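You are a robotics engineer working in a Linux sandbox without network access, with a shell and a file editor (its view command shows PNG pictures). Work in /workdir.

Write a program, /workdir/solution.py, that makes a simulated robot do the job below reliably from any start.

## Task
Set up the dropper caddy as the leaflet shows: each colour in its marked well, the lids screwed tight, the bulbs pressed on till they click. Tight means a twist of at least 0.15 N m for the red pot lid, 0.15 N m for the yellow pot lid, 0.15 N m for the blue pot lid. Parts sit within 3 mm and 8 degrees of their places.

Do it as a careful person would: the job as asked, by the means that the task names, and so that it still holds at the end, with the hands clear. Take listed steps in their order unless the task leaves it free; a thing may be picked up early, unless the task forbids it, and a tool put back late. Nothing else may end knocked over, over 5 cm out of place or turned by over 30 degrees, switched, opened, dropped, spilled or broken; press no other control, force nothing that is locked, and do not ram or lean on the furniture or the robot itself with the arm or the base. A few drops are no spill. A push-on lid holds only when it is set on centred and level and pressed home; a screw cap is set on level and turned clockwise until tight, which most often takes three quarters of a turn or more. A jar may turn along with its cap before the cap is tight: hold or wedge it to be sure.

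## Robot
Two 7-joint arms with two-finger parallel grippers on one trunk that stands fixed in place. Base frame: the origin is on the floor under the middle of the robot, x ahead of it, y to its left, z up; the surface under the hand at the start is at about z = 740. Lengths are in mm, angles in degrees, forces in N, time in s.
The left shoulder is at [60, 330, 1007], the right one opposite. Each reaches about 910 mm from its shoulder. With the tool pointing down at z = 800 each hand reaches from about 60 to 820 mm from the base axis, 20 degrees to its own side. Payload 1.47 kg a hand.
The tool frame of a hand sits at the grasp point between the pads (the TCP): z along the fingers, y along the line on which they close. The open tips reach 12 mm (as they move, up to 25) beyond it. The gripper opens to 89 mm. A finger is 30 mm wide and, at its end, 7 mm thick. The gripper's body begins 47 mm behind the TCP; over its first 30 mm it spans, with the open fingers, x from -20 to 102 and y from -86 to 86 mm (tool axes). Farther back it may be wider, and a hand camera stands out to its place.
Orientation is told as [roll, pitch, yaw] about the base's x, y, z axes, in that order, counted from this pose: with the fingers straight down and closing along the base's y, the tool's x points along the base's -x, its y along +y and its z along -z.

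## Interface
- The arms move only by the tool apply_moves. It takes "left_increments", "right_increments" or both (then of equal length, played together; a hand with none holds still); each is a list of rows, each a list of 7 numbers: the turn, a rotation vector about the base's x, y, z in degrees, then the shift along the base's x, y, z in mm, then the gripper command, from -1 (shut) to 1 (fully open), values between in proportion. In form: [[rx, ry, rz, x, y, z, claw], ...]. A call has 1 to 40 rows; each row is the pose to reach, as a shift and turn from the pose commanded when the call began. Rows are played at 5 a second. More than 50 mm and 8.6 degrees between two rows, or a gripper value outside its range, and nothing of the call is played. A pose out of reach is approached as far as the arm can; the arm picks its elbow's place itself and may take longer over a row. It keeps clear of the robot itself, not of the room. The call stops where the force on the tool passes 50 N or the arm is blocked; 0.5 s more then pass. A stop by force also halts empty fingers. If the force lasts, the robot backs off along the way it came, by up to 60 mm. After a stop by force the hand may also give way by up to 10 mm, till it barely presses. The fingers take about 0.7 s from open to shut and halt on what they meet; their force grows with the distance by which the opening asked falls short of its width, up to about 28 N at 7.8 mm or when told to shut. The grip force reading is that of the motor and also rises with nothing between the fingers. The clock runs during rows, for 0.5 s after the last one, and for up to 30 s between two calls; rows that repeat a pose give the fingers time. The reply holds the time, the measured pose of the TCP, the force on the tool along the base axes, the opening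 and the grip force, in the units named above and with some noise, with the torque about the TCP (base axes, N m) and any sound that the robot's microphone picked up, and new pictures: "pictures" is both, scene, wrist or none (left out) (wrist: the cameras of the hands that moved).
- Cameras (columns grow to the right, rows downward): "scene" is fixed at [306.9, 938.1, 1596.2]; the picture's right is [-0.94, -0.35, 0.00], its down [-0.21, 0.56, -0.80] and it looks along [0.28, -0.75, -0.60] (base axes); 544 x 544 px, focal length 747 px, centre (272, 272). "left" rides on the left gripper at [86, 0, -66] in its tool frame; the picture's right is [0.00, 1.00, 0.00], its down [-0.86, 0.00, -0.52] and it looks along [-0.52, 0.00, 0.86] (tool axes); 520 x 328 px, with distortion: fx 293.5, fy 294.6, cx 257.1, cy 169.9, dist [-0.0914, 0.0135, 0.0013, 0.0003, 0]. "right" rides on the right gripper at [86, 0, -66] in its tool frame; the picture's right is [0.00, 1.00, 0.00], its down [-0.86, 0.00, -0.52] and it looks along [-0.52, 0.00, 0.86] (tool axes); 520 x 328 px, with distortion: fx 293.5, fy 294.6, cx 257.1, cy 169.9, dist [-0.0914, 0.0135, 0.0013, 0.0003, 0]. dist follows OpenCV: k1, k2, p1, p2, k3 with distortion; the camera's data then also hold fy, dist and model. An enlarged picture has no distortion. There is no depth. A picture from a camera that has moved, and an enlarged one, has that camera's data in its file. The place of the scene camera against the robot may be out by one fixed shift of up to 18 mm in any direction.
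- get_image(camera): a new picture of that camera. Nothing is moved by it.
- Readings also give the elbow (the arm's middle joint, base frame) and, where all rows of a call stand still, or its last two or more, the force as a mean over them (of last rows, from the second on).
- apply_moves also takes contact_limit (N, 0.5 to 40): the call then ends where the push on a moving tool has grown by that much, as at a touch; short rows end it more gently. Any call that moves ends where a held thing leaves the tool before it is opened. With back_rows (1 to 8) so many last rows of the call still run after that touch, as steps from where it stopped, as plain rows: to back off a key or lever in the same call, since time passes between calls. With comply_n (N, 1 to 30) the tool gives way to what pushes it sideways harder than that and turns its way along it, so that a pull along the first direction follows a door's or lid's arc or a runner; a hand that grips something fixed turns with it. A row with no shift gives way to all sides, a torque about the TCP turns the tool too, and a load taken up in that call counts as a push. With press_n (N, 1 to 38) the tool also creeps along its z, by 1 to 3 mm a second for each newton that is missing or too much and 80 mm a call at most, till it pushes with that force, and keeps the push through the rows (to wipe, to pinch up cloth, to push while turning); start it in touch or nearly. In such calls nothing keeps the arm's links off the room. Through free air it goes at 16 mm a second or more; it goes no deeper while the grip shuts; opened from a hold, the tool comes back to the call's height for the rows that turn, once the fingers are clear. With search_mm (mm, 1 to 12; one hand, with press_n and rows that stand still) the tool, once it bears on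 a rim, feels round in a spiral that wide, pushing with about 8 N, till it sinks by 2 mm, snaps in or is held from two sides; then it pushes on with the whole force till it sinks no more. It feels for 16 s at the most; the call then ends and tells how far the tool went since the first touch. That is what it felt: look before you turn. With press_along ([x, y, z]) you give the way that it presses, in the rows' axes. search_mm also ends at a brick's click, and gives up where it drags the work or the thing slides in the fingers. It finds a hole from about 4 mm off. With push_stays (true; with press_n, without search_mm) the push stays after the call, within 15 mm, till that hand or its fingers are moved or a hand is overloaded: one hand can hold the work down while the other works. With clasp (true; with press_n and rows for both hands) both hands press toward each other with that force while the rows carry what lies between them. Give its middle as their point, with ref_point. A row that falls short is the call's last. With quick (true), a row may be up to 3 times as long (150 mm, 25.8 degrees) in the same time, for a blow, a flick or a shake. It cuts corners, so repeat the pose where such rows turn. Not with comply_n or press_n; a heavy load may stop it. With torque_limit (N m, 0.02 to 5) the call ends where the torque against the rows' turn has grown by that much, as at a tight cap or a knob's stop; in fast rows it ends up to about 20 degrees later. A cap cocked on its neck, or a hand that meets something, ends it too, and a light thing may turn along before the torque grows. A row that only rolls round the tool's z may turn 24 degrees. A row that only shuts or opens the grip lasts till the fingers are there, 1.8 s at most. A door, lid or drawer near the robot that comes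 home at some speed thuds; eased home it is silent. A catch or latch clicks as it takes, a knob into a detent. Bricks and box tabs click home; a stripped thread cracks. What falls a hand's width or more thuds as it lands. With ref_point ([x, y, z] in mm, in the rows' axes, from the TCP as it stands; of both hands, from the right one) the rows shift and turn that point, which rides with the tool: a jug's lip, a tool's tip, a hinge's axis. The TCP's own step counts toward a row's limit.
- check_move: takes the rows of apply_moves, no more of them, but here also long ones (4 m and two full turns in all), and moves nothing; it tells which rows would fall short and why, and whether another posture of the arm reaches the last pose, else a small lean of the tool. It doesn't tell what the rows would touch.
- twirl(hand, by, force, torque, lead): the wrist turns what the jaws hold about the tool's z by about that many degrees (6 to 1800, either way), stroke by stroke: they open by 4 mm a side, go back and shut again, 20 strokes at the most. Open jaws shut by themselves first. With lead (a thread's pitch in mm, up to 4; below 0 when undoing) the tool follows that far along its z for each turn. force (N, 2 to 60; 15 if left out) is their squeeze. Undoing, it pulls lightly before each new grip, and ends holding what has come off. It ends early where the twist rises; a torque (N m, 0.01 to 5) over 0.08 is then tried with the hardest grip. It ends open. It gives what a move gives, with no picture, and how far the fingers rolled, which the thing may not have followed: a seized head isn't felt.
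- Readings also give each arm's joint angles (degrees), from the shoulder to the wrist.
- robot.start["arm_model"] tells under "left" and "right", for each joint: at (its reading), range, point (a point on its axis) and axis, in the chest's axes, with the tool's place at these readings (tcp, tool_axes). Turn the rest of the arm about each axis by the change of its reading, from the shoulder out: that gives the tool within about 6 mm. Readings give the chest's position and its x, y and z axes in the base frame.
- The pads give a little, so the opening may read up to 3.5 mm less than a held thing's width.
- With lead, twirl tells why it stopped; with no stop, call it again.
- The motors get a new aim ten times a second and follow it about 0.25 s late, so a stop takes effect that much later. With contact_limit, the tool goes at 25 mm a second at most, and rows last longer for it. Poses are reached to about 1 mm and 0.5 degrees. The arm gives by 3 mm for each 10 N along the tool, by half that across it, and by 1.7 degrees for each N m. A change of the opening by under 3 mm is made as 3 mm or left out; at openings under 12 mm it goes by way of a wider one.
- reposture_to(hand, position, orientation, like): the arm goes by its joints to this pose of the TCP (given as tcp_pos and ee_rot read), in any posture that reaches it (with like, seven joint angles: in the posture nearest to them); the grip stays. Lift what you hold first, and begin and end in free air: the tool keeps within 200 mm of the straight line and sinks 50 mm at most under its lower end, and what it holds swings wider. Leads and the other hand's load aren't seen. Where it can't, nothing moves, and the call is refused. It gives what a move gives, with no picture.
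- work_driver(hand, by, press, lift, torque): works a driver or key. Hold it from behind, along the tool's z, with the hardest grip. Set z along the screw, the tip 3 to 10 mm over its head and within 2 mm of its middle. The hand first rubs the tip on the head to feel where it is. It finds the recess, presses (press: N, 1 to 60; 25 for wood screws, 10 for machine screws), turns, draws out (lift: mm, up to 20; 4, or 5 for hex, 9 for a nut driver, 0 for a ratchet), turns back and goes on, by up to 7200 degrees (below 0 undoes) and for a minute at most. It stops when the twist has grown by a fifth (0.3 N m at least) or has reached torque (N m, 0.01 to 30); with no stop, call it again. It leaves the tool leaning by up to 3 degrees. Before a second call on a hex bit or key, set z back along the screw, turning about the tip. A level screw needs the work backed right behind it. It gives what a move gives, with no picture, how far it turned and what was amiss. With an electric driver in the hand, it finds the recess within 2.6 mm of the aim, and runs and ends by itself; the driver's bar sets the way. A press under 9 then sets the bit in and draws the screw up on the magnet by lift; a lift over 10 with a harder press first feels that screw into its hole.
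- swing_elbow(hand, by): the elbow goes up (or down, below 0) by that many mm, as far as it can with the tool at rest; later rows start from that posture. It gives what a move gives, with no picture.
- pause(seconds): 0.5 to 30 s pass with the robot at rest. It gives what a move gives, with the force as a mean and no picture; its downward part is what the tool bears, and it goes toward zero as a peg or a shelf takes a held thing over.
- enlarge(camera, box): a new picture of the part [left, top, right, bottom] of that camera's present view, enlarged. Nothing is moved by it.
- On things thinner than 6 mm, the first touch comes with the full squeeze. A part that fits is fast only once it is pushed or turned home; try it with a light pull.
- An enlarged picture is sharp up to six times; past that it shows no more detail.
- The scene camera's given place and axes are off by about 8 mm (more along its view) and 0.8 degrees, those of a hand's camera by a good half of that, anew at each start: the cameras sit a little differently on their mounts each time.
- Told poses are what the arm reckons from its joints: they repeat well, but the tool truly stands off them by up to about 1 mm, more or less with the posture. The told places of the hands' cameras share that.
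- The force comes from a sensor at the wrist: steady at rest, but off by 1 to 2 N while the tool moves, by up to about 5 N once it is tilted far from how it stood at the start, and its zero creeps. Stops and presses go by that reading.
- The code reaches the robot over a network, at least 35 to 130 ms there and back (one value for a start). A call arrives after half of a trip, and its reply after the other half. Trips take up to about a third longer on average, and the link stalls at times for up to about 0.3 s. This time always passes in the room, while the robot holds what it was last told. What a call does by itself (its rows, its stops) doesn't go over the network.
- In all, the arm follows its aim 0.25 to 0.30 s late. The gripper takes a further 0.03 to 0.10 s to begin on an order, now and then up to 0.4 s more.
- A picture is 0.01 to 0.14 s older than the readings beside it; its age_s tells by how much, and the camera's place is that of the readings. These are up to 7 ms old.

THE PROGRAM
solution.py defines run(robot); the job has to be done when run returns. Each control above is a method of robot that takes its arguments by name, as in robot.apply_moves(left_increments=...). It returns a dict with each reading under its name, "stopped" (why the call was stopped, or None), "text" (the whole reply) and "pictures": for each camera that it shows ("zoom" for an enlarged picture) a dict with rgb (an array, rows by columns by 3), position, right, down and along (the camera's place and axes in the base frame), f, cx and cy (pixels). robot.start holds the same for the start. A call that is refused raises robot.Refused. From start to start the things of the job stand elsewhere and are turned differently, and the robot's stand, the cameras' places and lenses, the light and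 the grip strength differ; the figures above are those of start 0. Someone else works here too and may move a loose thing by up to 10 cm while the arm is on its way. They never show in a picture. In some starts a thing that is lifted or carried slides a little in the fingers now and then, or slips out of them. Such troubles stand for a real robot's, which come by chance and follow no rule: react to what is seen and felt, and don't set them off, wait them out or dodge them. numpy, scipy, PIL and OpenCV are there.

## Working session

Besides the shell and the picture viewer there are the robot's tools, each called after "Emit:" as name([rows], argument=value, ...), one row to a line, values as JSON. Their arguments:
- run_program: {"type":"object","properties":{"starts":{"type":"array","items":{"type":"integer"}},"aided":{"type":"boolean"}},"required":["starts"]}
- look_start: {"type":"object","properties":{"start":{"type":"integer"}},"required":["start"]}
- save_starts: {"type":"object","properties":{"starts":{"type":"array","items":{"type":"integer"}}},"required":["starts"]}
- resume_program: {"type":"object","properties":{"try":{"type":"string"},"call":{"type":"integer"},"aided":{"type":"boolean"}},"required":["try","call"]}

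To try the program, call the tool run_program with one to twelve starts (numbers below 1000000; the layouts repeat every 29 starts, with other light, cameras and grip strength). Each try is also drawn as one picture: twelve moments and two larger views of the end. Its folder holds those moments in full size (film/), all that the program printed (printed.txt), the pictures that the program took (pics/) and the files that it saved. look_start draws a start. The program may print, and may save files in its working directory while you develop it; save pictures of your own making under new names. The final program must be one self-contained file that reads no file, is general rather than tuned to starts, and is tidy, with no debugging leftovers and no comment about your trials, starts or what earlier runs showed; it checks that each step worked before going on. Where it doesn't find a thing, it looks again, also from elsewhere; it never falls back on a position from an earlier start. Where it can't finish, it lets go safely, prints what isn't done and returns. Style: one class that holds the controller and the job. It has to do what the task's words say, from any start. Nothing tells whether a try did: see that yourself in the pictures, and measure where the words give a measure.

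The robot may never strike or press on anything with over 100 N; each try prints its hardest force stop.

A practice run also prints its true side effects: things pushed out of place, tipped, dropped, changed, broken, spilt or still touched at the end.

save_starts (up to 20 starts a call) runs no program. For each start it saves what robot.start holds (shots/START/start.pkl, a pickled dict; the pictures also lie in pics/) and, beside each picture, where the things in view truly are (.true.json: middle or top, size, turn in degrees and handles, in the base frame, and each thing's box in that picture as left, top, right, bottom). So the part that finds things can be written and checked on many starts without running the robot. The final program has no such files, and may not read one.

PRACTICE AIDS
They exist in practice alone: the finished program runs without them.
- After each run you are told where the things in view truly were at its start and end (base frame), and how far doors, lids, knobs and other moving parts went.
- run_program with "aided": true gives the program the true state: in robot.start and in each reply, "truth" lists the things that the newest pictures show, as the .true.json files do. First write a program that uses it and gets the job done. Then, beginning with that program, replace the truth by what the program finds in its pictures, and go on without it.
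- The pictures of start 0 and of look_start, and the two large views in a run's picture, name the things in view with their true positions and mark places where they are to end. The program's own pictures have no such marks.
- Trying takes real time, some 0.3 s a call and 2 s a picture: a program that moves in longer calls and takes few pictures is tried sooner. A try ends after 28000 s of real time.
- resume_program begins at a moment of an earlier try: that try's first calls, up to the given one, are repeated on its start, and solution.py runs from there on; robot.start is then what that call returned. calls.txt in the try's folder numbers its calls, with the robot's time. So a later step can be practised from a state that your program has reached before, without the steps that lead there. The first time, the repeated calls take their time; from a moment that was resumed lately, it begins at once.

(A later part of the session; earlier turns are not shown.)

View /workdir/v/a.png

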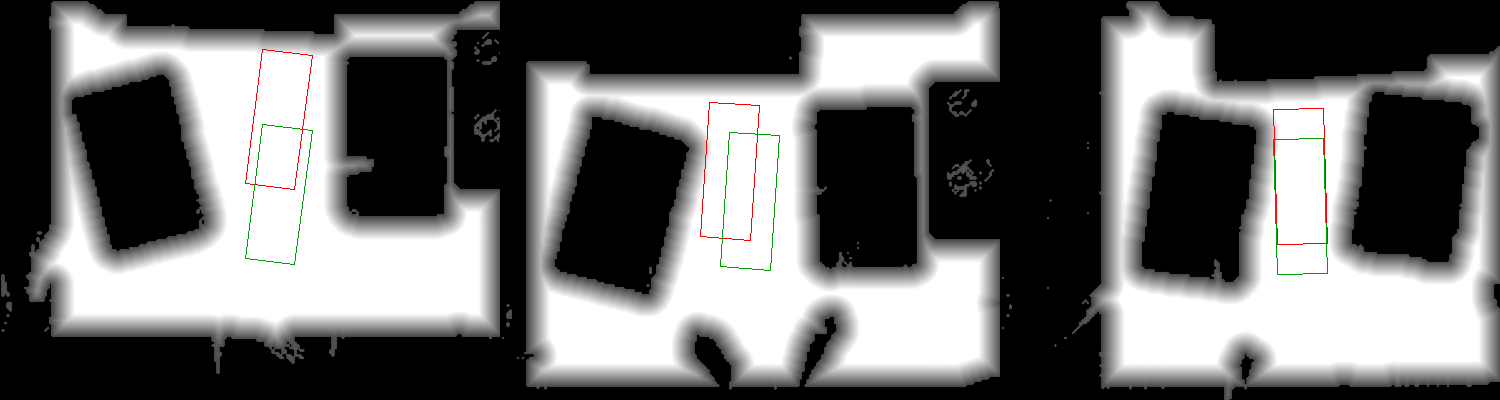

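```bash
cd /workdir && ls && cat core.py
```

```text
col.py
core.py
dev.py
devlib.py
e1.py
e2.py
e3.py
fit0.py
g1.py
job1.py
job2.py
lib0.py
mont.py
pics
runs
shots
solution.py
start0
t1.py
t2.py
t3.py
t4.py
t5.py
tab.py
tab2.py
v
"""Sets up the dropper caddy: pots into their wells, then lids, stems and bulbs.

Lengths are in mm and angles in degrees. Everything is located by fitting the outline of its
model to the colour edges in the pictures of the hand cameras.
"""
from types import SimpleNamespace

import cv2
import numpy as np
from scipy.ndimage import distance_transform_edt, map_coordinates
from scipy.spatial.transform import Rotation

COLOURS = ("red", "yellow", "blue")
HANDS = ("left", "right")
UP = np.array([0.0, 0.0, 1.0])

TABLE_GREEN = np.array([0.90, 1.0, 0.82])
TABLE = 740.0
TRAY_FLOOR = TABLE + 5.0
RACK_TOP = TABLE + 75.0
CADDY_TOP = TABLE + 32.0
WELL_PITCH, WELL_Y, MARK_Y = 85.2, 10.0, -33.4


def turn(axis, angle):
    return Rotation.from_euler(axis, angle, degrees=True).as_matrix()


def rotation(vector):
    return Rotation.from_rotvec(vector, degrees=True).as_matrix()


def rotvec(matrix):
    return Rotation.from_matrix(matrix).as_rotvec(degrees=True)


def wrap(angle, period=360.0):
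    return (angle + period / 2) % period - period / 2


def bearing(vector):
    return float(np.degrees(np.arctan2(vector[1], vector[0])))


def tool_axes(heading, lean=0.0):
    """A tool that points down, its camera toward heading and its fingers leaning that way."""
    return turn("z", heading) @ turn("y", -lean) @ np.diag([1.0, -1.0, -1.0])


def lathe(*profile):
    """Points on circles about z, given as (radius, height)."""
    a = np.linspace(0, 2 * np.pi, 40, endpoint=False)
    return np.vstack([np.c_[r * np.cos(a), r * np.sin(a), np.full(40, z)] for r, z in profile])


def slab(half_x, half_y, corner, heights, centre=(0.0, 0.0)):
    """Points on a rounded rectangle, repeated at each height."""
    a = np.radians(np.concatenate([np.linspace(q, q + 90, 6) for q in (0, 90, 180, 270)]))
    x = centre[0] + np.repeat([1, -1, -1, 1], 6) * (half_x - corner) + corner * np.cos(a)
    y = centre[1] + np.repeat([1, 1, -1, -1], 6) * (half_y - corner) + corner * np.sin(a)
    return np.vstack([np.c_[x, y, np.full(24, z)] for z in heights])


# Each shape is a list of convex pieces with their paint; None stands for the part's own colour.
SHAPES = {
    "pot": [(None, np.vstack([slab(22, 22, 5.5, (1.5, 52.5)), slab(20.5, 20.5, 4, (0, 54.5))])),
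            (None, lathe((17.2, 54.5), (17.2, 68)))],
    "lid": [(None, lathe((21.4, 0), (21.4, 16.5))), (None, lathe((11.5, 16.5), (11.5, 22)))],
    "stem": [(None, lathe((10.4, 0), (10.4, 14))),
             ("white", lathe((6, 14), (6, 25), (4.5, 27)))],
    "bulb": [(None, lathe((10.2, 0), (10.2, 17))),
             (None, lathe((15.2, 17.8), (15.2, 45.3), (10.5, 48), (4.5, 49)))],
    "caddy": [("wood", slab(135, 50, 1, (-32, 0)))]
    + [(c, slab(20, 7.3, 6.2, (0,), ((k - 1) * WELL_PITCH, MARK_Y))) for k, c in enumerate(COLOURS)]
    + [("shade", slab(22.9, 22.9, 0.3, (0,), (k * WELL_PITCH, WELL_Y))) for k in (-1, 0, 1)],
}

# hand: which hand takes the part; width and tips: its width where it is gripped, and the height
# of the fingertips on it; seat: the height of its origin over that of the part below it;
# foot and top: its ends along its axis; radius: the room that it takes.
PARTS = {
    "pot": SimpleNamespace(hand="left", width=44, tips=29, seat=-20.0, foot=0, top=68, radius=29),
    "lid": SimpleNamespace(hand="left", width=43, tips=3, seat=55.0, foot=0, top=22, radius=22),
    "stem": SimpleNamespace(hand="right", width=21, tips=2.5, seat=22.0, foot=-66, top=27, radius=11),
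    "bulb": SimpleNamespace(hand="right", width=30, tips=19, seat=14.0, foot=0, top=49, radius=16),
}
CADDY = ("caddy", None)

# How freely a fit may shift (mm) and turn (degrees) a thing, along and about three axes.
STANDING = (30, 30, 0.01, 0.01, 0.01, 20)
UPRIGHT = (30, 30, 5, 0.01, 0.01, 20)
LOOSE = (30, 30, 10, 8, 8, 20)
GRIPPED = (8, 1, 8, 1, 10, 1)


class CaddyJob:
    """The controller of the two arms, their cameras, and the job."""

    def __init__(self, robot):
        self.robot = robot
        self.state = dict(robot.start)
        self.opening = {h: self.state[h + "_gripper_width"] for h in HANDS}
        self.lens, self.mount, self.mount_error, self.shoulder, self.wrist_sign = {}, {}, {}, {}, {}
        for hand in HANDS:
            picture, arm = robot.start["pictures"][hand], robot.start["arm_model"][hand]
            p, R = self.pose(hand)
            axes = np.array([picture["right"], picture["down"], picture["along"]])
            self.lens[hand] = picture
            self.mount[hand] = (R.T @ (picture["position"] - p), axes @ R)
            self.mount_error[hand] = np.zeros(6)
            self.shoulder[hand] = np.add(self.state["chest position"], arm["point"][0])
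            self.wrist_sign[hand] = -np.sign(np.dot(arm["axis"][6], R[:, 2]))
        self.gains = {h: np.ones(3, np.float32) for h in HANDS}
        self.things = {}
        self.placed = []
        self.rack = []
        self.back = 0.0
        self.maps = []

    # ------------------------------------------------------------------ arms

    def call(self, control, **arguments):
        reply = getattr(self.robot, control)(**arguments)
        self.state.update(reply)
        return reply

    def pose(self, hand):
        R = Rotation.from_euler("xyz", self.state[hand + "_ee_rot"], degrees=True).as_matrix()
        return np.array(self.state[hand + "_tcp_pos"], float), R @ np.diag([-1.0, 1.0, -1.0])

    def width(self, hand):
        return self.state[hand + "_gripper_width"]

    @staticmethod
    def fingertip(width):
        """How far the tips stand out beyond the TCP: they swing forward as they close."""
        return float(np.sqrt(55.0 ** 2 - (width / 2 - 9) ** 2) - 30.0)

    def outward(self, hand, p):
        return bearing(np.asarray(p) - self.shoulder[hand])

    def spare_reach(self, hand, p, R):
        """By how much the arm could still stretch at this pose; p may be an array of points."""
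        d = np.asarray(p) - 247.0 * R[:, 2] - self.shoulder[hand]
        along = d @ R[:, 2]
        across = np.sqrt(np.maximum((d * d).sum(-1) - along ** 2, 0))
        return 649.0 - np.hypot(across - 76.0, along)

    def legs(self, hand, waypoints, step):
        """Poses along the waypoints. The wrist turns the way that keeps off its joint's stop."""
        p, R = self.pose(hand)
        wound = self.outward(hand, p) + self.wrist_sign[hand] * self.state[hand + "_joint angles"][6]
        heading = wound + wrap(self.heading(R) - wound)
        poses = []
        for q, S in waypoints:
            goal = self.outward(hand, q) + wrap(self.heading(S) - self.outward(hand, q))
            if abs(wrap(goal - heading)) < 15:
                goal = heading + wrap(goal - heading)
            level = turn("z", -heading) @ R
            swing = rotvec(turn("z", -goal) @ S @ level.T)
            angle = np.hypot(goal - heading, np.linalg.norm(swing)) + 0.4 * min(
                abs(goal - heading), np.linalg.norm(swing))
            count = int(np.ceil(max(np.linalg.norm(q - p) / step, angle / 8.0, 1e-3)))
            for t in np.arange(1, count + 1) / count:
                poses.append((p + t * (q - p),
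                              turn("z", heading + t * (goal - heading)) @ rotation(t * swing) @ level))
            p, R, heading = q, S, goal
        return poses

    @staticmethod
    def heading(R):
        return bearing(np.cross(UP, R[:, 1]))

    def move(self, hand, *waypoints, step=40.0, rest=0, **options):
        """Moves through waypoints (position, axes), step mm a row. Returns why it stopped early."""
        poses = self.legs(hand, waypoints or [self.pose(hand)], step)
        poses += poses[-1:] * rest
        claw = float(np.clip(self.opening[hand] / 44.5 - 1, -1, 1))
        p, R = self.pose(hand)
        for first in range(0, len(poses), 40):
            rows = [[*map(float, rotvec(S @ R.T)), *map(float, q - p), claw]
                    for q, S in poses[first:first + 40]]
            reply = self.call("apply_moves", **{hand + "_increments": rows}, **options)
            if reply["stopped"]:
                return reply["stopped"]
            p, R = poses[first + len(rows) - 1]
        return None

    def jaws(self, hand, opening):
        self.opening[hand] = opening
        self.move(hand, rest=1)

    # ------------------------------------------------------------------ pictures

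    def snap(self, hand, around=None, size=60.0):
        """An undistorted picture: the whole view, or a field of that half size around a point."""
        lens = self.lens[hand]
        rows, columns = lens["rgb"].shape[:2]
        box = [0, 0, columns, rows]
        if around is not None:
            p, R = self.pose(hand)
            x, y, z = self.mount[hand][1] @ (R.T @ (around - p) - self.mount[hand][0])
            half = np.array([columns, rows]) * min(size * lens["f"] / z / rows, 0.5)
            centre = np.array([lens["cx"], lens["cy"]]) + lens["f"] * np.array([x, y]) / z
            centre = np.clip(centre, half, np.array([columns, rows]) - half)
            box = [int(round(v)) for v in (*(centre - half), *(centre + half))]
        picture = self.robot.enlarge(camera=hand, box=box)["pictures"]["zoom"]
        axes = np.array([picture["right"], picture["down"], picture["along"]])
        left, _, right = np.linalg.svd(axes.T @ self.mount[hand][1])
        return SimpleNamespace(
            hand=hand, rgb=self.balance(hand, picture["rgb"]),
            f=picture["f"], centre=np.array([picture["cx"], picture["cy"]]) - 0.5,
            p=self.pose(hand)[0], R=left @ right, width=self.width(hand))

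    def balance(self, hand, rgb):
        """Takes out grain and colour cast; the green of the table serves as the reference."""
        rgb = cv2.GaussianBlur(rgb.astype(np.float32), (0, 0), 0.6)
        table = rgb[self.tint(rgb, "table") > 0]
        if len(table) > 15000:
            self.gains[hand] = (TABLE_GREEN / np.median(table / table[:, 1:2], axis=0)).astype(np.float32)
        return rgb * self.gains[hand]

    def camera(self, view):
        """Place and axes (right, down, along as rows) of the camera, with its mount corrected."""
        place, axes = self.mount[view.hand]
        error = self.mount_error[view.hand]
        axes = axes @ view.R.T
        return view.p + view.R @ place + axes.T @ error[:3], rotation(error[3:]) @ axes

    def project(self, view, points):
        place, axes = self.camera(view)
        local = (points - place) @ axes.T
        return view.centre + view.f * local[:, :2] / np.maximum(local[:, 2:], 1.0), local

    def on_plane(self, view, pixel, height):
        place, axes = self.camera(view)
        ray = axes.T @ np.append((pixel - view.centre) / view.f, 1.0)
        return place + ray * (height - place[2]) / min(ray[2], -1e-3)

    @staticmethod
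    def tint(rgb, paint):
        """Positive where the pixels have this paint, whatever their brightness."""
        r, g, b = np.moveaxis(np.log(rgb + 5.0), -1, 0)
        warm, lime = r - g, g - b
        if paint == "red":
            return np.minimum(warm - lime - 0.18, warm - 0.24)
        if paint == "yellow":
            return np.minimum(np.minimum(lime - 1.25 * warm - 0.29, lime - 0.48), warm)
        if paint == "blue":
            return -lime - 0.1
        if paint == "wood":
            return warm - 0.07
        if paint == "table":
            return np.minimum(np.minimum(0.03 - warm, warm + 0.3),
                              np.minimum(lime - warm - 0.14, g - np.log(45.0)))
        return np.minimum(np.minimum(0.21 - np.hypot(warm - 0.05, lime - 0.09), 0.19 - lime + warm),
                          g - np.log(55.0))

    # ------------------------------------------------------------------ model fitting

    @staticmethod
    def thing(kind, colour, p, R=None):
        return SimpleNamespace(kind=kind, colour=colour, p=np.array(p, float),
                               R=np.eye(3) if R is None else R, match=0.0, seen=0.0)

    def fingers(self, view):
        """The two fingers as convex pieces in the base frame."""
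        tip, inner = self.fingertip(view.width), view.width / 2
        corners = np.array([(x, inner + y, z) for x in (-17, 17) for y, z in (
            (-1, tip + 1), (9, tip + 1), (-1, -40), (16, tip - 12), (38, -25), (38, -40))])
        return [view.p + (corners * [1, side, 1]) @ view.R.T for side in (1, -1)]

    def hull(self, view, points):
        """The outline of a convex piece in the picture: corners, their points, outward normals."""
        pixels, local = self.project(view, points)
        order = cv2.convexHull(pixels.astype(np.float32), returnPoints=False).ravel()
        sides = np.roll(pixels[order], -1, axis=0) - pixels[order]
        lengths = np.linalg.norm(sides, axis=1) + 1e-9
        return SimpleNamespace(pixels=pixels[order], points=points[order], lengths=lengths,
                               normals=sides[:, ::-1] * [1, -1] / lengths[:, None],
                               distance=np.linalg.norm(local.mean(0)), ahead=local[:, 2].min() > 15)

    def outlines(self, view, things, others, with_fingers):
        """Yields (index of the thing, paint, points, normals, count before any were hidden)."""
        pieces = [(k, thing, paint or thing.colour, self.hull(view, thing.p + points @ thing.R.T))
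                  for k, thing in enumerate([*things, *others]) for paint, points in SHAPES[thing.kind]]
        covers = [(thing, paint, hull) for _, thing, paint, hull in pieces
                  if thing.kind != "caddy" and hull.ahead]
        if with_fingers:
            covers += [(None, "black", self.hull(view, points)) for points in self.fingers(view)]
        caddy = self.things.get(CADDY)
        for k, thing, paint, hull in pieces:
            if k >= len(things) or not hull.ahead:
                continue
            ends = np.cumsum(hull.lengths)
            count = int(np.clip(ends[-1] / 3, 8, 120))
            way = (np.arange(count) + 0.5) * ends[-1] / count
            side = np.searchsorted(ends, way)
            back = ((ends[side] - way) / hull.lengths[side])[:, None]
            points = hull.points[side] * back + hull.points[(side + 1) % len(ends)] * (1 - back)
            pixels, normals = self.project(view, points)[0], hull.normals[side]
            keep = ((pixels > 5) & (pixels < np.array(view.rgb.shape[1::-1]) - 6)).all(1)
            own = np.ones(count, bool)
            for owner, other_paint, cover in covers:
                if cover is not hull and (other_paint == paint or cover.distance < hull.distance
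                                          or thing.kind == "caddy"):
                    gap = ((pixels + normals)[:, None] - cover.pixels) * cover.normals
                    clear = gap.sum(-1).max(1) > (0.5 if owner is thing else 3.0)
                    keep &= clear
                    own &= clear | (owner is not thing)
            if caddy is not None and thing.kind != "caddy":
                keep &= ~(np.abs((points - caddy.p) @ caddy.R + [0, 0, 20]) < [135, 50, 22]).all(1)
            if thing.kind == "pot":
                local = (points - thing.p) @ thing.R
                sight = (self.camera(view)[0] - points) @ thing.R
                facing = (np.sign(local) * sight / np.linalg.norm(sight, axis=1)[:, None])[:, :2]
                glares = ((np.abs(local[:, :2]) > 20) & (facing > 0.02) & (facing < 0.3)).any(1)
                keep &= ~glares
                own &= ~glares
            yield k, paint, points[keep], normals[keep], own.sum()

    def edges(self, view, pixels, normals, paint, radius):
        """How far out along each normal the paint ends, in pixels; NaN where no edge is near."""
        t = np.arange(-np.ceil(radius) - 3, np.ceil(radius) + 3.1, 0.5)
        line = pixels[:, None] + t[:, None] * normals[:, None]
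        rgb = np.stack([map_coordinates(view.rgb[..., c], [line[..., 1], line[..., 0]], order=1,
                                        mode="nearest") for c in range(3)], -1)
        if paint == "shade":
            rise = np.gradient(np.log(rgb.sum(-1) + 10), axis=1)[:, 6:-6]
            at, found = rise.argmax(1) + 6, rise.max(1) > 0.02
        else:
            inside = self.tint(rgb, paint) > 0
            leaves = (inside[:, :-1] & ~inside[:, 1:])[:, 6:-6]
            at, found = np.where(leaves, np.abs(t[6:-7]), np.inf).argmin(1) + 6, leaves.any(1)
            rgb = (rgb + 3) / (rgb + 3).sum(-1, keepdims=True) ** 0.85
        window = rgb[np.arange(len(at))[:, None], at[:, None] + np.arange(-6, 7)]
        inner, outer = window[:, :2].mean(1, keepdims=True), window[:, -2:].mean(1, keepdims=True)
        share = ((window - outer) * (inner - outer)).sum(-1) / (((inner - outer) ** 2).sum(-1) + 1e-6)
        return np.where(found, t[at] - 3.25 + 0.5 * np.clip(share, 0, 1).sum(1), np.nan)

    def fit(self, views, things, freedom, axes=np.eye(3), others=(), mount=False, with_fingers=True,
            rigid=False, radii=(12, 7, 4, 2.5, 1.5)):
        """Moves the things (and with mount, the camera) till their outlines lie on the edges.

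        Leaves in each thing the share of its outline in view (seen) and the share of that
        which lies on an edge (match).
        """
        prior = 1 / np.concatenate([np.tile(freedom, len(things)),
                                    (5, 5, 12, 0.7, 0.7, 0.7) if mount else [1e-4] * 6]) ** 2
        moved = np.zeros(len(prior))
        for radius in radii:
            rows, gaps, scales = [np.zeros((0, len(prior)))], [[]], [[]]
            tally = np.zeros((len(things), 3))
            for view in views:
                camera_axes = self.camera(view)[1]
                for k, paint, points, normals, count in self.outlines(view, things, others, with_fingers):
                    tally[k, 1:] += len(points), count
                    if not len(points):
                        continue
                    pixels, local = self.project(view, points)
                    per_mm = view.f / local[:, 2].mean()
                    gap = self.edges(view, pixels, normals, paint, min(max(radius * per_mm, 2), 40))
                    tally[k, 0] += (np.abs(gap) < max(1.3, 0.8 * per_mm)).sum()
                    slope = np.c_[normals, -(normals * local[:, :2]).sum(1) / local[:, 2]]
                    slope *= view.f / local[:, 2:]
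                    shift = slope @ camera_axes
                    row = np.zeros((len(points), len(prior)))
                    b = 0 if rigid else k
                    row[:, 6 * b:6 * b + 3] = shift @ axes
                    row[:, 6 * b + 3:6 * b + 6] = np.radians(np.cross(points - things[b].p, shift)) @ axes
                    row[:, -6:] = np.c_[-slope, np.radians(np.cross(local, slope))]
                    good = np.isfinite(gap)
                    rows.append(row[good])
                    gaps.append(gap[good])
                    scales.append(np.full(good.sum(), max(0.6, 0.3 * radius * per_mm)))
            rows, gaps, scales = np.vstack(rows), np.concatenate(gaps), np.concatenate(scales)
            change = np.zeros(len(prior))
            for _ in range(4):
                weight = 0.3 / (1 + ((gaps - rows @ change) / scales) ** 2)
                change = np.linalg.solve((rows.T * weight) @ rows + np.diag(prior),
                                         (rows.T * weight) @ gaps - prior * moved)
            moved += change
            pivots = [thing.p for thing in things]
            for k, thing in enumerate(things):
                b = 0 if rigid else k
                spin = rotation(axes @ change[6 * b + 3:6 * b + 6])
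                thing.p = pivots[b] + spin @ (thing.p - pivots[b]) + axes @ change[6 * b:6 * b + 3]
                thing.R = spin @ thing.R
                thing.match = tally[k, 0] / max(tally[k, 1], 1)
                thing.seen = tally[k, 1] / max(tally[k, 2], 1)
            if mount:
                self.mount_error[views[0].hand] += change[-6:]

    def blobs(self, view, colour):
        """Yields the middle and the area of each patch of that colour, holes included."""
        mask = (self.tint(view.rgb, colour) > 0).astype(np.uint8)
        for contour in cv2.findContours(mask, cv2.RETR_EXTERNAL, cv2.CHAIN_APPROX_SIMPLE)[0]:
            m = cv2.moments(cv2.convexHull(contour))
            if m["m00"] > 25:
                yield np.array([m["m10"], m["m01"]]) / m["m00"], m["m00"]

    def candidates(self, view, kind, colour, height, attitudes):
        """Fits of a part, its origin at that height, to every patch of about the right size."""
        painted = np.vstack([points for paint, points in SHAPES[kind] if paint is None])
        found = []
        for middle, area in self.blobs(view, colour):
            for R in attitudes:
                offset = R @ painted.mean(0)
                part = self.thing(kind, colour, self.on_plane(view, middle, height + offset[2]) - offset, R)
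                outline = self.hull(view, part.p + painted @ R.T).pixels.astype(np.float32)
                if 0.55 < area / (cv2.contourArea(outline) + 1) < 1.7:
                    self.fit([view], [part], UPRIGHT)
                    found.append(part)
        return found

    def caddy_candidates(self, view):
        """Fits of the caddy to every pair of colour patches that lie as its marks do."""
        marks = [(k, self.on_plane(view, middle, CADDY_TOP)) for k, colour in enumerate(COLOURS)
                 for middle, _ in self.blobs(view, colour)]
        found = []
        for i, a in marks:
            for j, b in marks:
                if i < j and abs(np.linalg.norm(b - a) / (j - i) - WELL_PITCH) < 9:
                    R = turn("z", bearing(b - a))
                    middle = (a + b) / 2 - R @ [((i + j) / 2 - 1) * WELL_PITCH, MARK_Y, 0]
                    found.append(self.thing("caddy", None, middle, R))
                    self.fit([view], found[-1:], UPRIGHT)
        return found
```

```bash
cd /workdir && cat job1.py job2.py dev.py e3.py
```

```text
    # ------------------------------------------------------------------ finding things

    def rise(self, hand, height):
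        p, R = self.pose(hand)
        return np.array([p[0], p[1], max(p[2], height)]), R

    def travel(self, hand, p, R, height, **options):
        """Up to that height of the TCP, across, and down to the pose."""
        return self.move(hand, self.rise(hand, height), (np.array([p[0], p[1], max(p[2], height)]), R),
                         (np.asarray(p, float), R), rest=1, **options)

    def park(self, hand):
        p = np.array([370.0, 1.5 * self.shoulder[hand][1], 1010.0])
        self.travel(hand, p, tool_axes(0), 980)

    def overview(self, hand, x, y, height=380.0):
        """A picture straight down onto this place of the table."""
        R = tool_axes(0, 28)
        p = np.array([x, y, TABLE + height]) - R @ self.mount[hand][0]
        while self.spare_reach(hand, p, R) < 20:
            p += 0.03 * (self.shoulder[hand] - p) * [1, 1, 0]
        self.travel(hand, p, R, 960)
        return self.snap(hand)

    def recognise(self, view, kind, colour):
        """The best fit of this thing, standing, anywhere in the view; None if there is none."""
        if kind == "caddy":
            found = self.caddy_candidates(view)
        else:
            yaws = (0, 30, 60) if kind == "pot" else (0,)
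            found = self.candidates(view, kind, colour, RACK_TOP if kind == "stem" else TRAY_FLOOR,
                                    [turn("z", yaw) for yaw in yaws])
        found = [t for t in found if t.match > 0.55 and t.seen > 0.5]
        if kind == "lid":
            found = [t for t in found if t.p[1] > -100]
        elif kind != "caddy":
            found = [t for t in found if t.p[1] > -520]
        return max(found, key=lambda t: t.match, default=None)

    def survey(self, hand, wanted, places):
        """Looks from one place after another till all wanted things are seen. Returns the views."""
        views, missing = [], set(wanted)
        for place in places:
            views.append(self.overview(hand, *place))
            for key in sorted(missing, key=str):
                thing = self.recognise(views[-1], *key)
                if thing is not None:
                    self.things[key] = thing
                    missing.remove(key)
            if not missing:
                break
        return views

    def calibrate(self, hand, views, keys):
        """Finds how the camera truly sits on the hand from views of the same things all round."""
        things = [self.things[key] for key in keys if key in self.things]
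        nearest = min((t for t in things if t.kind != "caddy"),
                      key=lambda t: np.linalg.norm((t.p - self.shoulder[hand])[:2]))
        p = np.array([*nearest.p[:2], TABLE + 165])
        views = list(views)
        for heading in (-85, 0, 85):
            self.travel(hand, p, tool_axes(self.outward(hand, p) + heading), p[2])
            views.append(self.snap(hand))
        self.fit(views, things, STANDING, mount=True, radii=(18, 14, 10, 7, 4, 2.5, 1.5, 1.5))
        return views

    def stack(self, colour):
        return [self.things[key] for key in self.placed if key[1] == colour]

    def seat(self, kind, colour):
        """Where the origin of this part belongs."""
        below = list(PARTS).index(kind) - 1
        if below >= 0:
            return self.things[list(PARTS)[below], colour].p + UP * PARTS[kind].seat
        caddy = self.things[CADDY]
        return caddy.p + caddy.R @ [(COLOURS.index(colour) - 1) * WELL_PITCH, WELL_Y, PARTS[kind].seat]

    def update_caddy(self, found):
        """Takes the caddy's new pose, and with it the parts that sit in it."""
        old = self.things.get(CADDY, found)
        spin = found.R @ old.R.T
        found.p[2] = CADDY_TOP
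        for key in self.placed:
            part = self.things[key]
            part.p, part.R = found.p + spin @ (part.p - old.p), spin @ part.R
        self.things[CADDY] = found

    def besides(self, *things):
        return [t for t in self.things.values() if all(t is not u for u in things)]

    def spot(self, view, key, freedom=STANDING):
        """Whether the view shows the thing about where it was; if so, its pose is brought up to date."""
        old = self.things[key]
        new = self.thing(*key, old.p, old.R)
        self.fit([view], [new], freedom, others=self.besides(old))
        if new.match < 0.55 or new.seen < 0.1:
            return False
        if key == CADDY:
            self.update_caddy(new)
        else:
            old.p, old.R = new.p, new.R
        return True

    # ------------------------------------------------------------------ room for the hand

    def balls(self, ignore=()):
        """The loose things and the stem rack as rows of (x, y, z, radius)."""
        rows = [(*p, 20.0) for p in self.rack]
        for thing in self.besides(*ignore):
            if thing.kind != "caddy":
                size = PARTS[thing.kind]
                for z in np.linspace(size.foot + 8, size.top - min(0.6 * size.radius, 14), 4):
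                    rows.append((*(thing.p + thing.R[:, 2] * z), size.radius))
        return np.array(rows)

    def room(self, p, R, opening, ignore=()):
        """The least distance of the open hand at this pose from what stands on the table."""
        tip, inner = self.fingertip(opening), opening / 2
        points = np.array([(x, side * y, z) for side in (1, -1) for x, y, z in (
            *[(x, inner + y, z) for x in (-15, 0, 15)
              for y, z in ((0, tip), (7, tip), (12, tip - 15), (20, -10), (34, -28))],
            *[(x, y, -47) for x in (-20, 20) for y in (0, 30, 60, 86)],
            *[(x, y, z) for x, z in ((50, -47), (75, -47), (102, -47), (112, -75)) for y in (0, 24)])])
        points = p + points @ R.T
        balls = self.balls(ignore)
        gaps = [(np.linalg.norm(points[:, None] - balls[:, :3], axis=2) - balls[:, 3]).min(),
                (self.back + 0.5 * (points[:, 2] - TABLE) - points[:, 0]).min()]
        caddy = self.things[CADDY]
        if all(caddy is not t for t in ignore):
            outside = np.abs((points - caddy.p) @ caddy.R + [0, 0, 16]) - [135, 50, 16]
            gaps.append(np.linalg.norm(np.maximum(outside, 0), axis=1).min() + min(outside.max(1).min(), 0))
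        return min(gaps)

    def merit(self, hand, p, R, opening, ignore, rise=70.0):
        """How well a pose suits the arm and the room round it; 0 is the best."""
        spare = min(self.spare_reach(hand, p, R), self.spare_reach(hand, p + UP * rise, R))
        twist = abs(wrap(self.heading(R) - self.outward(hand, p)))
        return -(2 * max(0, 25 - spare) + 50 * max(0, 6 - spare) + 0.04 * twist + 5 * max(0, twist - 125)
                 + 3 * max(0, 12 - self.room(p, R, opening, ignore)))

    def height_over(self, a, b, radius, ignore=()):
        """The height of the tallest thing that lies near the straight way from a to b."""
        balls = self.balls(ignore)
        way = np.linspace(a[:2], b[:2], 30)
        near = np.linalg.norm(balls[:, None, :2] - way, axis=2).min(1) < balls[:, 3] + radius
        return max([CADDY_TOP, *(balls[near, 2] + 0.8 * balls[near, 3])])

    # ------------------------------------------------------------------ bringing the caddy within reach

    def free_table(self, views, cell=5.0):
        """A function that gives, for points on the table, the distance to anything but the caddy."""
        x, y = np.mgrid[150:950:cell, -450:550:cell]
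        points = np.c_[x.ravel(), y.ravel(), np.full(x.size, TABLE)]
        caddy = self.things[CADDY]
        free, taken = np.zeros(x.size, bool), np.zeros(x.size, bool)
        for view in views:
            green = (self.tint(view.rgb, "table") > 0).astype(np.uint8)
            state = 2 - cv2.morphologyEx(green, cv2.MORPH_CLOSE, np.ones((3, 3)))
            for piece in (*self.fingers(view), caddy.p + SHAPES["caddy"][0][1] @ caddy.R.T):
                outline = np.round(self.hull(view, piece).pixels).astype(np.int32)
                cover = cv2.dilate(cv2.fillConvexPoly(np.zeros_like(state), outline, 1), np.ones((7, 7)))
                state[(cover > 0) & (state == 2)] = 0
            pixels = self.project(view, points)[0]
            seen = map_coordinates(state, pixels.T[::-1], order=0, cval=0)
            free |= seen == 1
            taken |= seen == 2
        beside = np.abs((points - caddy.p) @ caddy.R)[:, :2] - [135, 50]
        free |= (beside < 3).all(1) | ((beside < 22).all(1) & ~taken)
        distance = cell * distance_transform_edt(np.pad(free.reshape(x.shape), 1))
        return lambda q: map_coordinates(
            distance, [(q[..., 0] - x[0, 0]) / cell + 1, (q[..., 1] - y[0, 0]) / cell + 1], order=1)

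    def overreach(self, wells):
        """By how much wells at these places lie beyond what each arm can serve in comfort."""
        worst = []
        for hand, height, lean in (("left", 915.0, 0), ("right", 945.0, 60.0)):
            points = np.concatenate([wells[..., :2], np.full((*wells.shape[:-1], 1), height)], -1)
            worst.append(np.maximum(20 - self.spare_reach(hand, points, tool_axes(0)).min(-1), 0))
        return worst[0], worst[1]

    def plan_slide(self, views):
        """The shift and turn over the free table that bring the wells within reach of both arms."""
        caddy, distance = self.things[CADDY], self.free_table(views)
        moves = np.mgrid[-240:61:10, -200:161:10, -40:41:8].reshape(3, -1).T.astype(float)

        def carried(local, share):
            a = np.radians(bearing(caddy.R[:, 0]) + share * moves[:, 2:])
            spun = np.stack([np.cos(a) * local[:, 0] - np.sin(a) * local[:, 1],
                             np.sin(a) * local[:, 0] + np.cos(a) * local[:, 1]], -1)
            return spun + caddy.p[:2] + share * moves[:, None, :2]

        rim = np.array([(x, y) for x in np.linspace(-135, 135, 19) for y in (-50, 50)]
                       + [(x, y) for x in (-135, 135) for y in np.linspace(-35, 35, 5)])
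        gaps = np.array([distance(carried(rim, share)).min(1) for share in np.linspace(0, 1, 11)])
        left, right = self.overreach(carried(np.array([(-WELL_PITCH, WELL_Y), (WELL_PITCH, WELL_Y)]), 1))
        cost = (0.3 * np.linalg.norm(moves[:, :2], axis=1) + 0.5 * np.abs(moves[:, 2]) + 6 * left
                + right + 5 * np.maximum(right - 50, 0) + 2 * np.maximum(30 - gaps[-1], 0)
                + 40 * np.maximum(min(gaps[0, 0] - 3, 14) - gaps.min(0), 0))
        return moves[cost.argmin()]


import pickle as _pk, time as _tm
_NAME={'pot':'dye pot','lid':'pot lid','stem':'dropper stem','bulb':'dropper bulb'}
class Dev(CaddyJob):
    def __init__(s,robot):
        s.truth={t['name']:t for t in robot.start.get('truth',[])}; s.views=[]; s.out=open('trace.txt','w'); s.n=0
        super().__init__(robot)
        real=robot
        class Tap:
            Refused=real.Refused; start=real.start
            def __getattr__(_,name):
                def f(**kw):
                    r=getattr(real,name)(**kw); s.n+=1
                    for t in r.get('truth',[]) or []: s.truth[t['name']]=t
                    if name not in('enlarge','get_image','check_move'):
                        h=kw.get('hand') or ('left' if 'left_increments' in kw else 'right')
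                        o={k:v for k,v in kw.items() if 'increments' not in k and k!='hand'}
                        ex=[l for l in r['text'].split('\n') if not l.startswith(('left_','right_','t:','chest','left joints','right joints'))]
                        s.log(f"#{s.n} {name[:5]} {h[0]} t={r['t']} p={r[h+'_tcp_pos']} r={r[h+'_ee_rot']} F={r.get(h+'_mean force',r[h+'_force'])} T={r[h+'_ft_torque']} w={r[h+'_gripper_width']} g={r[h+'_grasp_force']} j7={r[h+'_joint angles'][6]} {o or ''} {' | '.join(ex)[:260]}")
                    return r
                return f
        s.robot=Tap()
    def log(s,*a): print(*a,file=s.out,flush=True)
    def snap(s,hand,*a,**k):
        v=super().snap(hand,*a,**k)
        d=dict(vars(v)); d['rgb']=np.round(v.rgb).astype(np.uint8); d.update(n=s.n,truth=dict(s.truth),err=s.mount_error[hand].copy(),things={k:dict(vars(t)) for k,t in s.things.items()})
        v.n=s.n; s.views.append(d); s.log(f'#{s.n} snap {hand} view {len(s.views)-1}')
        return v
    def tr(s,t):
        T=s.truth.get('dropper caddy base' if t.kind=='caddy' else t.colour+' '+_NAME[t.kind])
        return '' if T is None else f" true {T['centre'][:2]} z{T['foot_top_z']} yaw {T['yaw']} tilt {T['tilt']}"
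    def txt(s,t): return f"{t.colour or ''} {t.kind} {np.round(t.p,1).tolist()} yaw {bearing(t.R[:,0]):.1f} tilt {np.degrees(np.arccos(min(1,t.R[2,2]))):.1f} match {t.match:.2f} seen {t.seen:.2f}"+s.tr(t)
    def fit(s,views,things,*a,**k):
        super().fit(views,things,*a,**k)
        if not getattr(s,'quiet',0):
            for t in things: s.log('   fit',s.txt(t))
            if k.get('mount'): s.log('   mount',np.round(s.mount_error[views[0].hand],2))
    def candidates(s,*a,**k):
        s.quiet=1; r=super().candidates(*a,**k); s.quiet=0
        for t in sorted(r,key=lambda t:-t.match)[:2]:
            if t.match>.4: s.log('   cand',s.txt(t))
        return r
    def caddy_candidates(s,*a,**k):
        s.quiet=1; r=super().caddy_candidates(*a,**k); s.quiet=0
        for t in sorted(r,key=lambda t:-t.match)[:1]: s.log('   cand',s.txt(t))
        return r
    def dump(s): _pk.dump(dict(views=s.views,mount=s.mount,err=s.mount_error,things={k:dict(vars(t)) for k,t in s.things.items()}),open('views.pkl','wb'))

def run(robot):
    j=Dev(robot)
    try:
        j.park('right')
        L=[(k,c) for k in('pot','lid') for c in COLOURS]+[('caddy',None)]
        v=j.survey('left',L,[(610,280),(580,40),(500,380),(700,300)])
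        v.append(j.overview('left',*(j.things['caddy',None].p[:2]-[70,0])))
        j.calibrate('left',v,L); j.park('left')
        Rr=[(k,c) for k in('stem','bulb') for c in COLOURS]+[('caddy',None)]
        v=j.survey('right',Rr,[(630,-190),(580,0),(500,-300),(700,-250)])
        j.calibrate('right',v,Rr)
    finally: j.dump()
```

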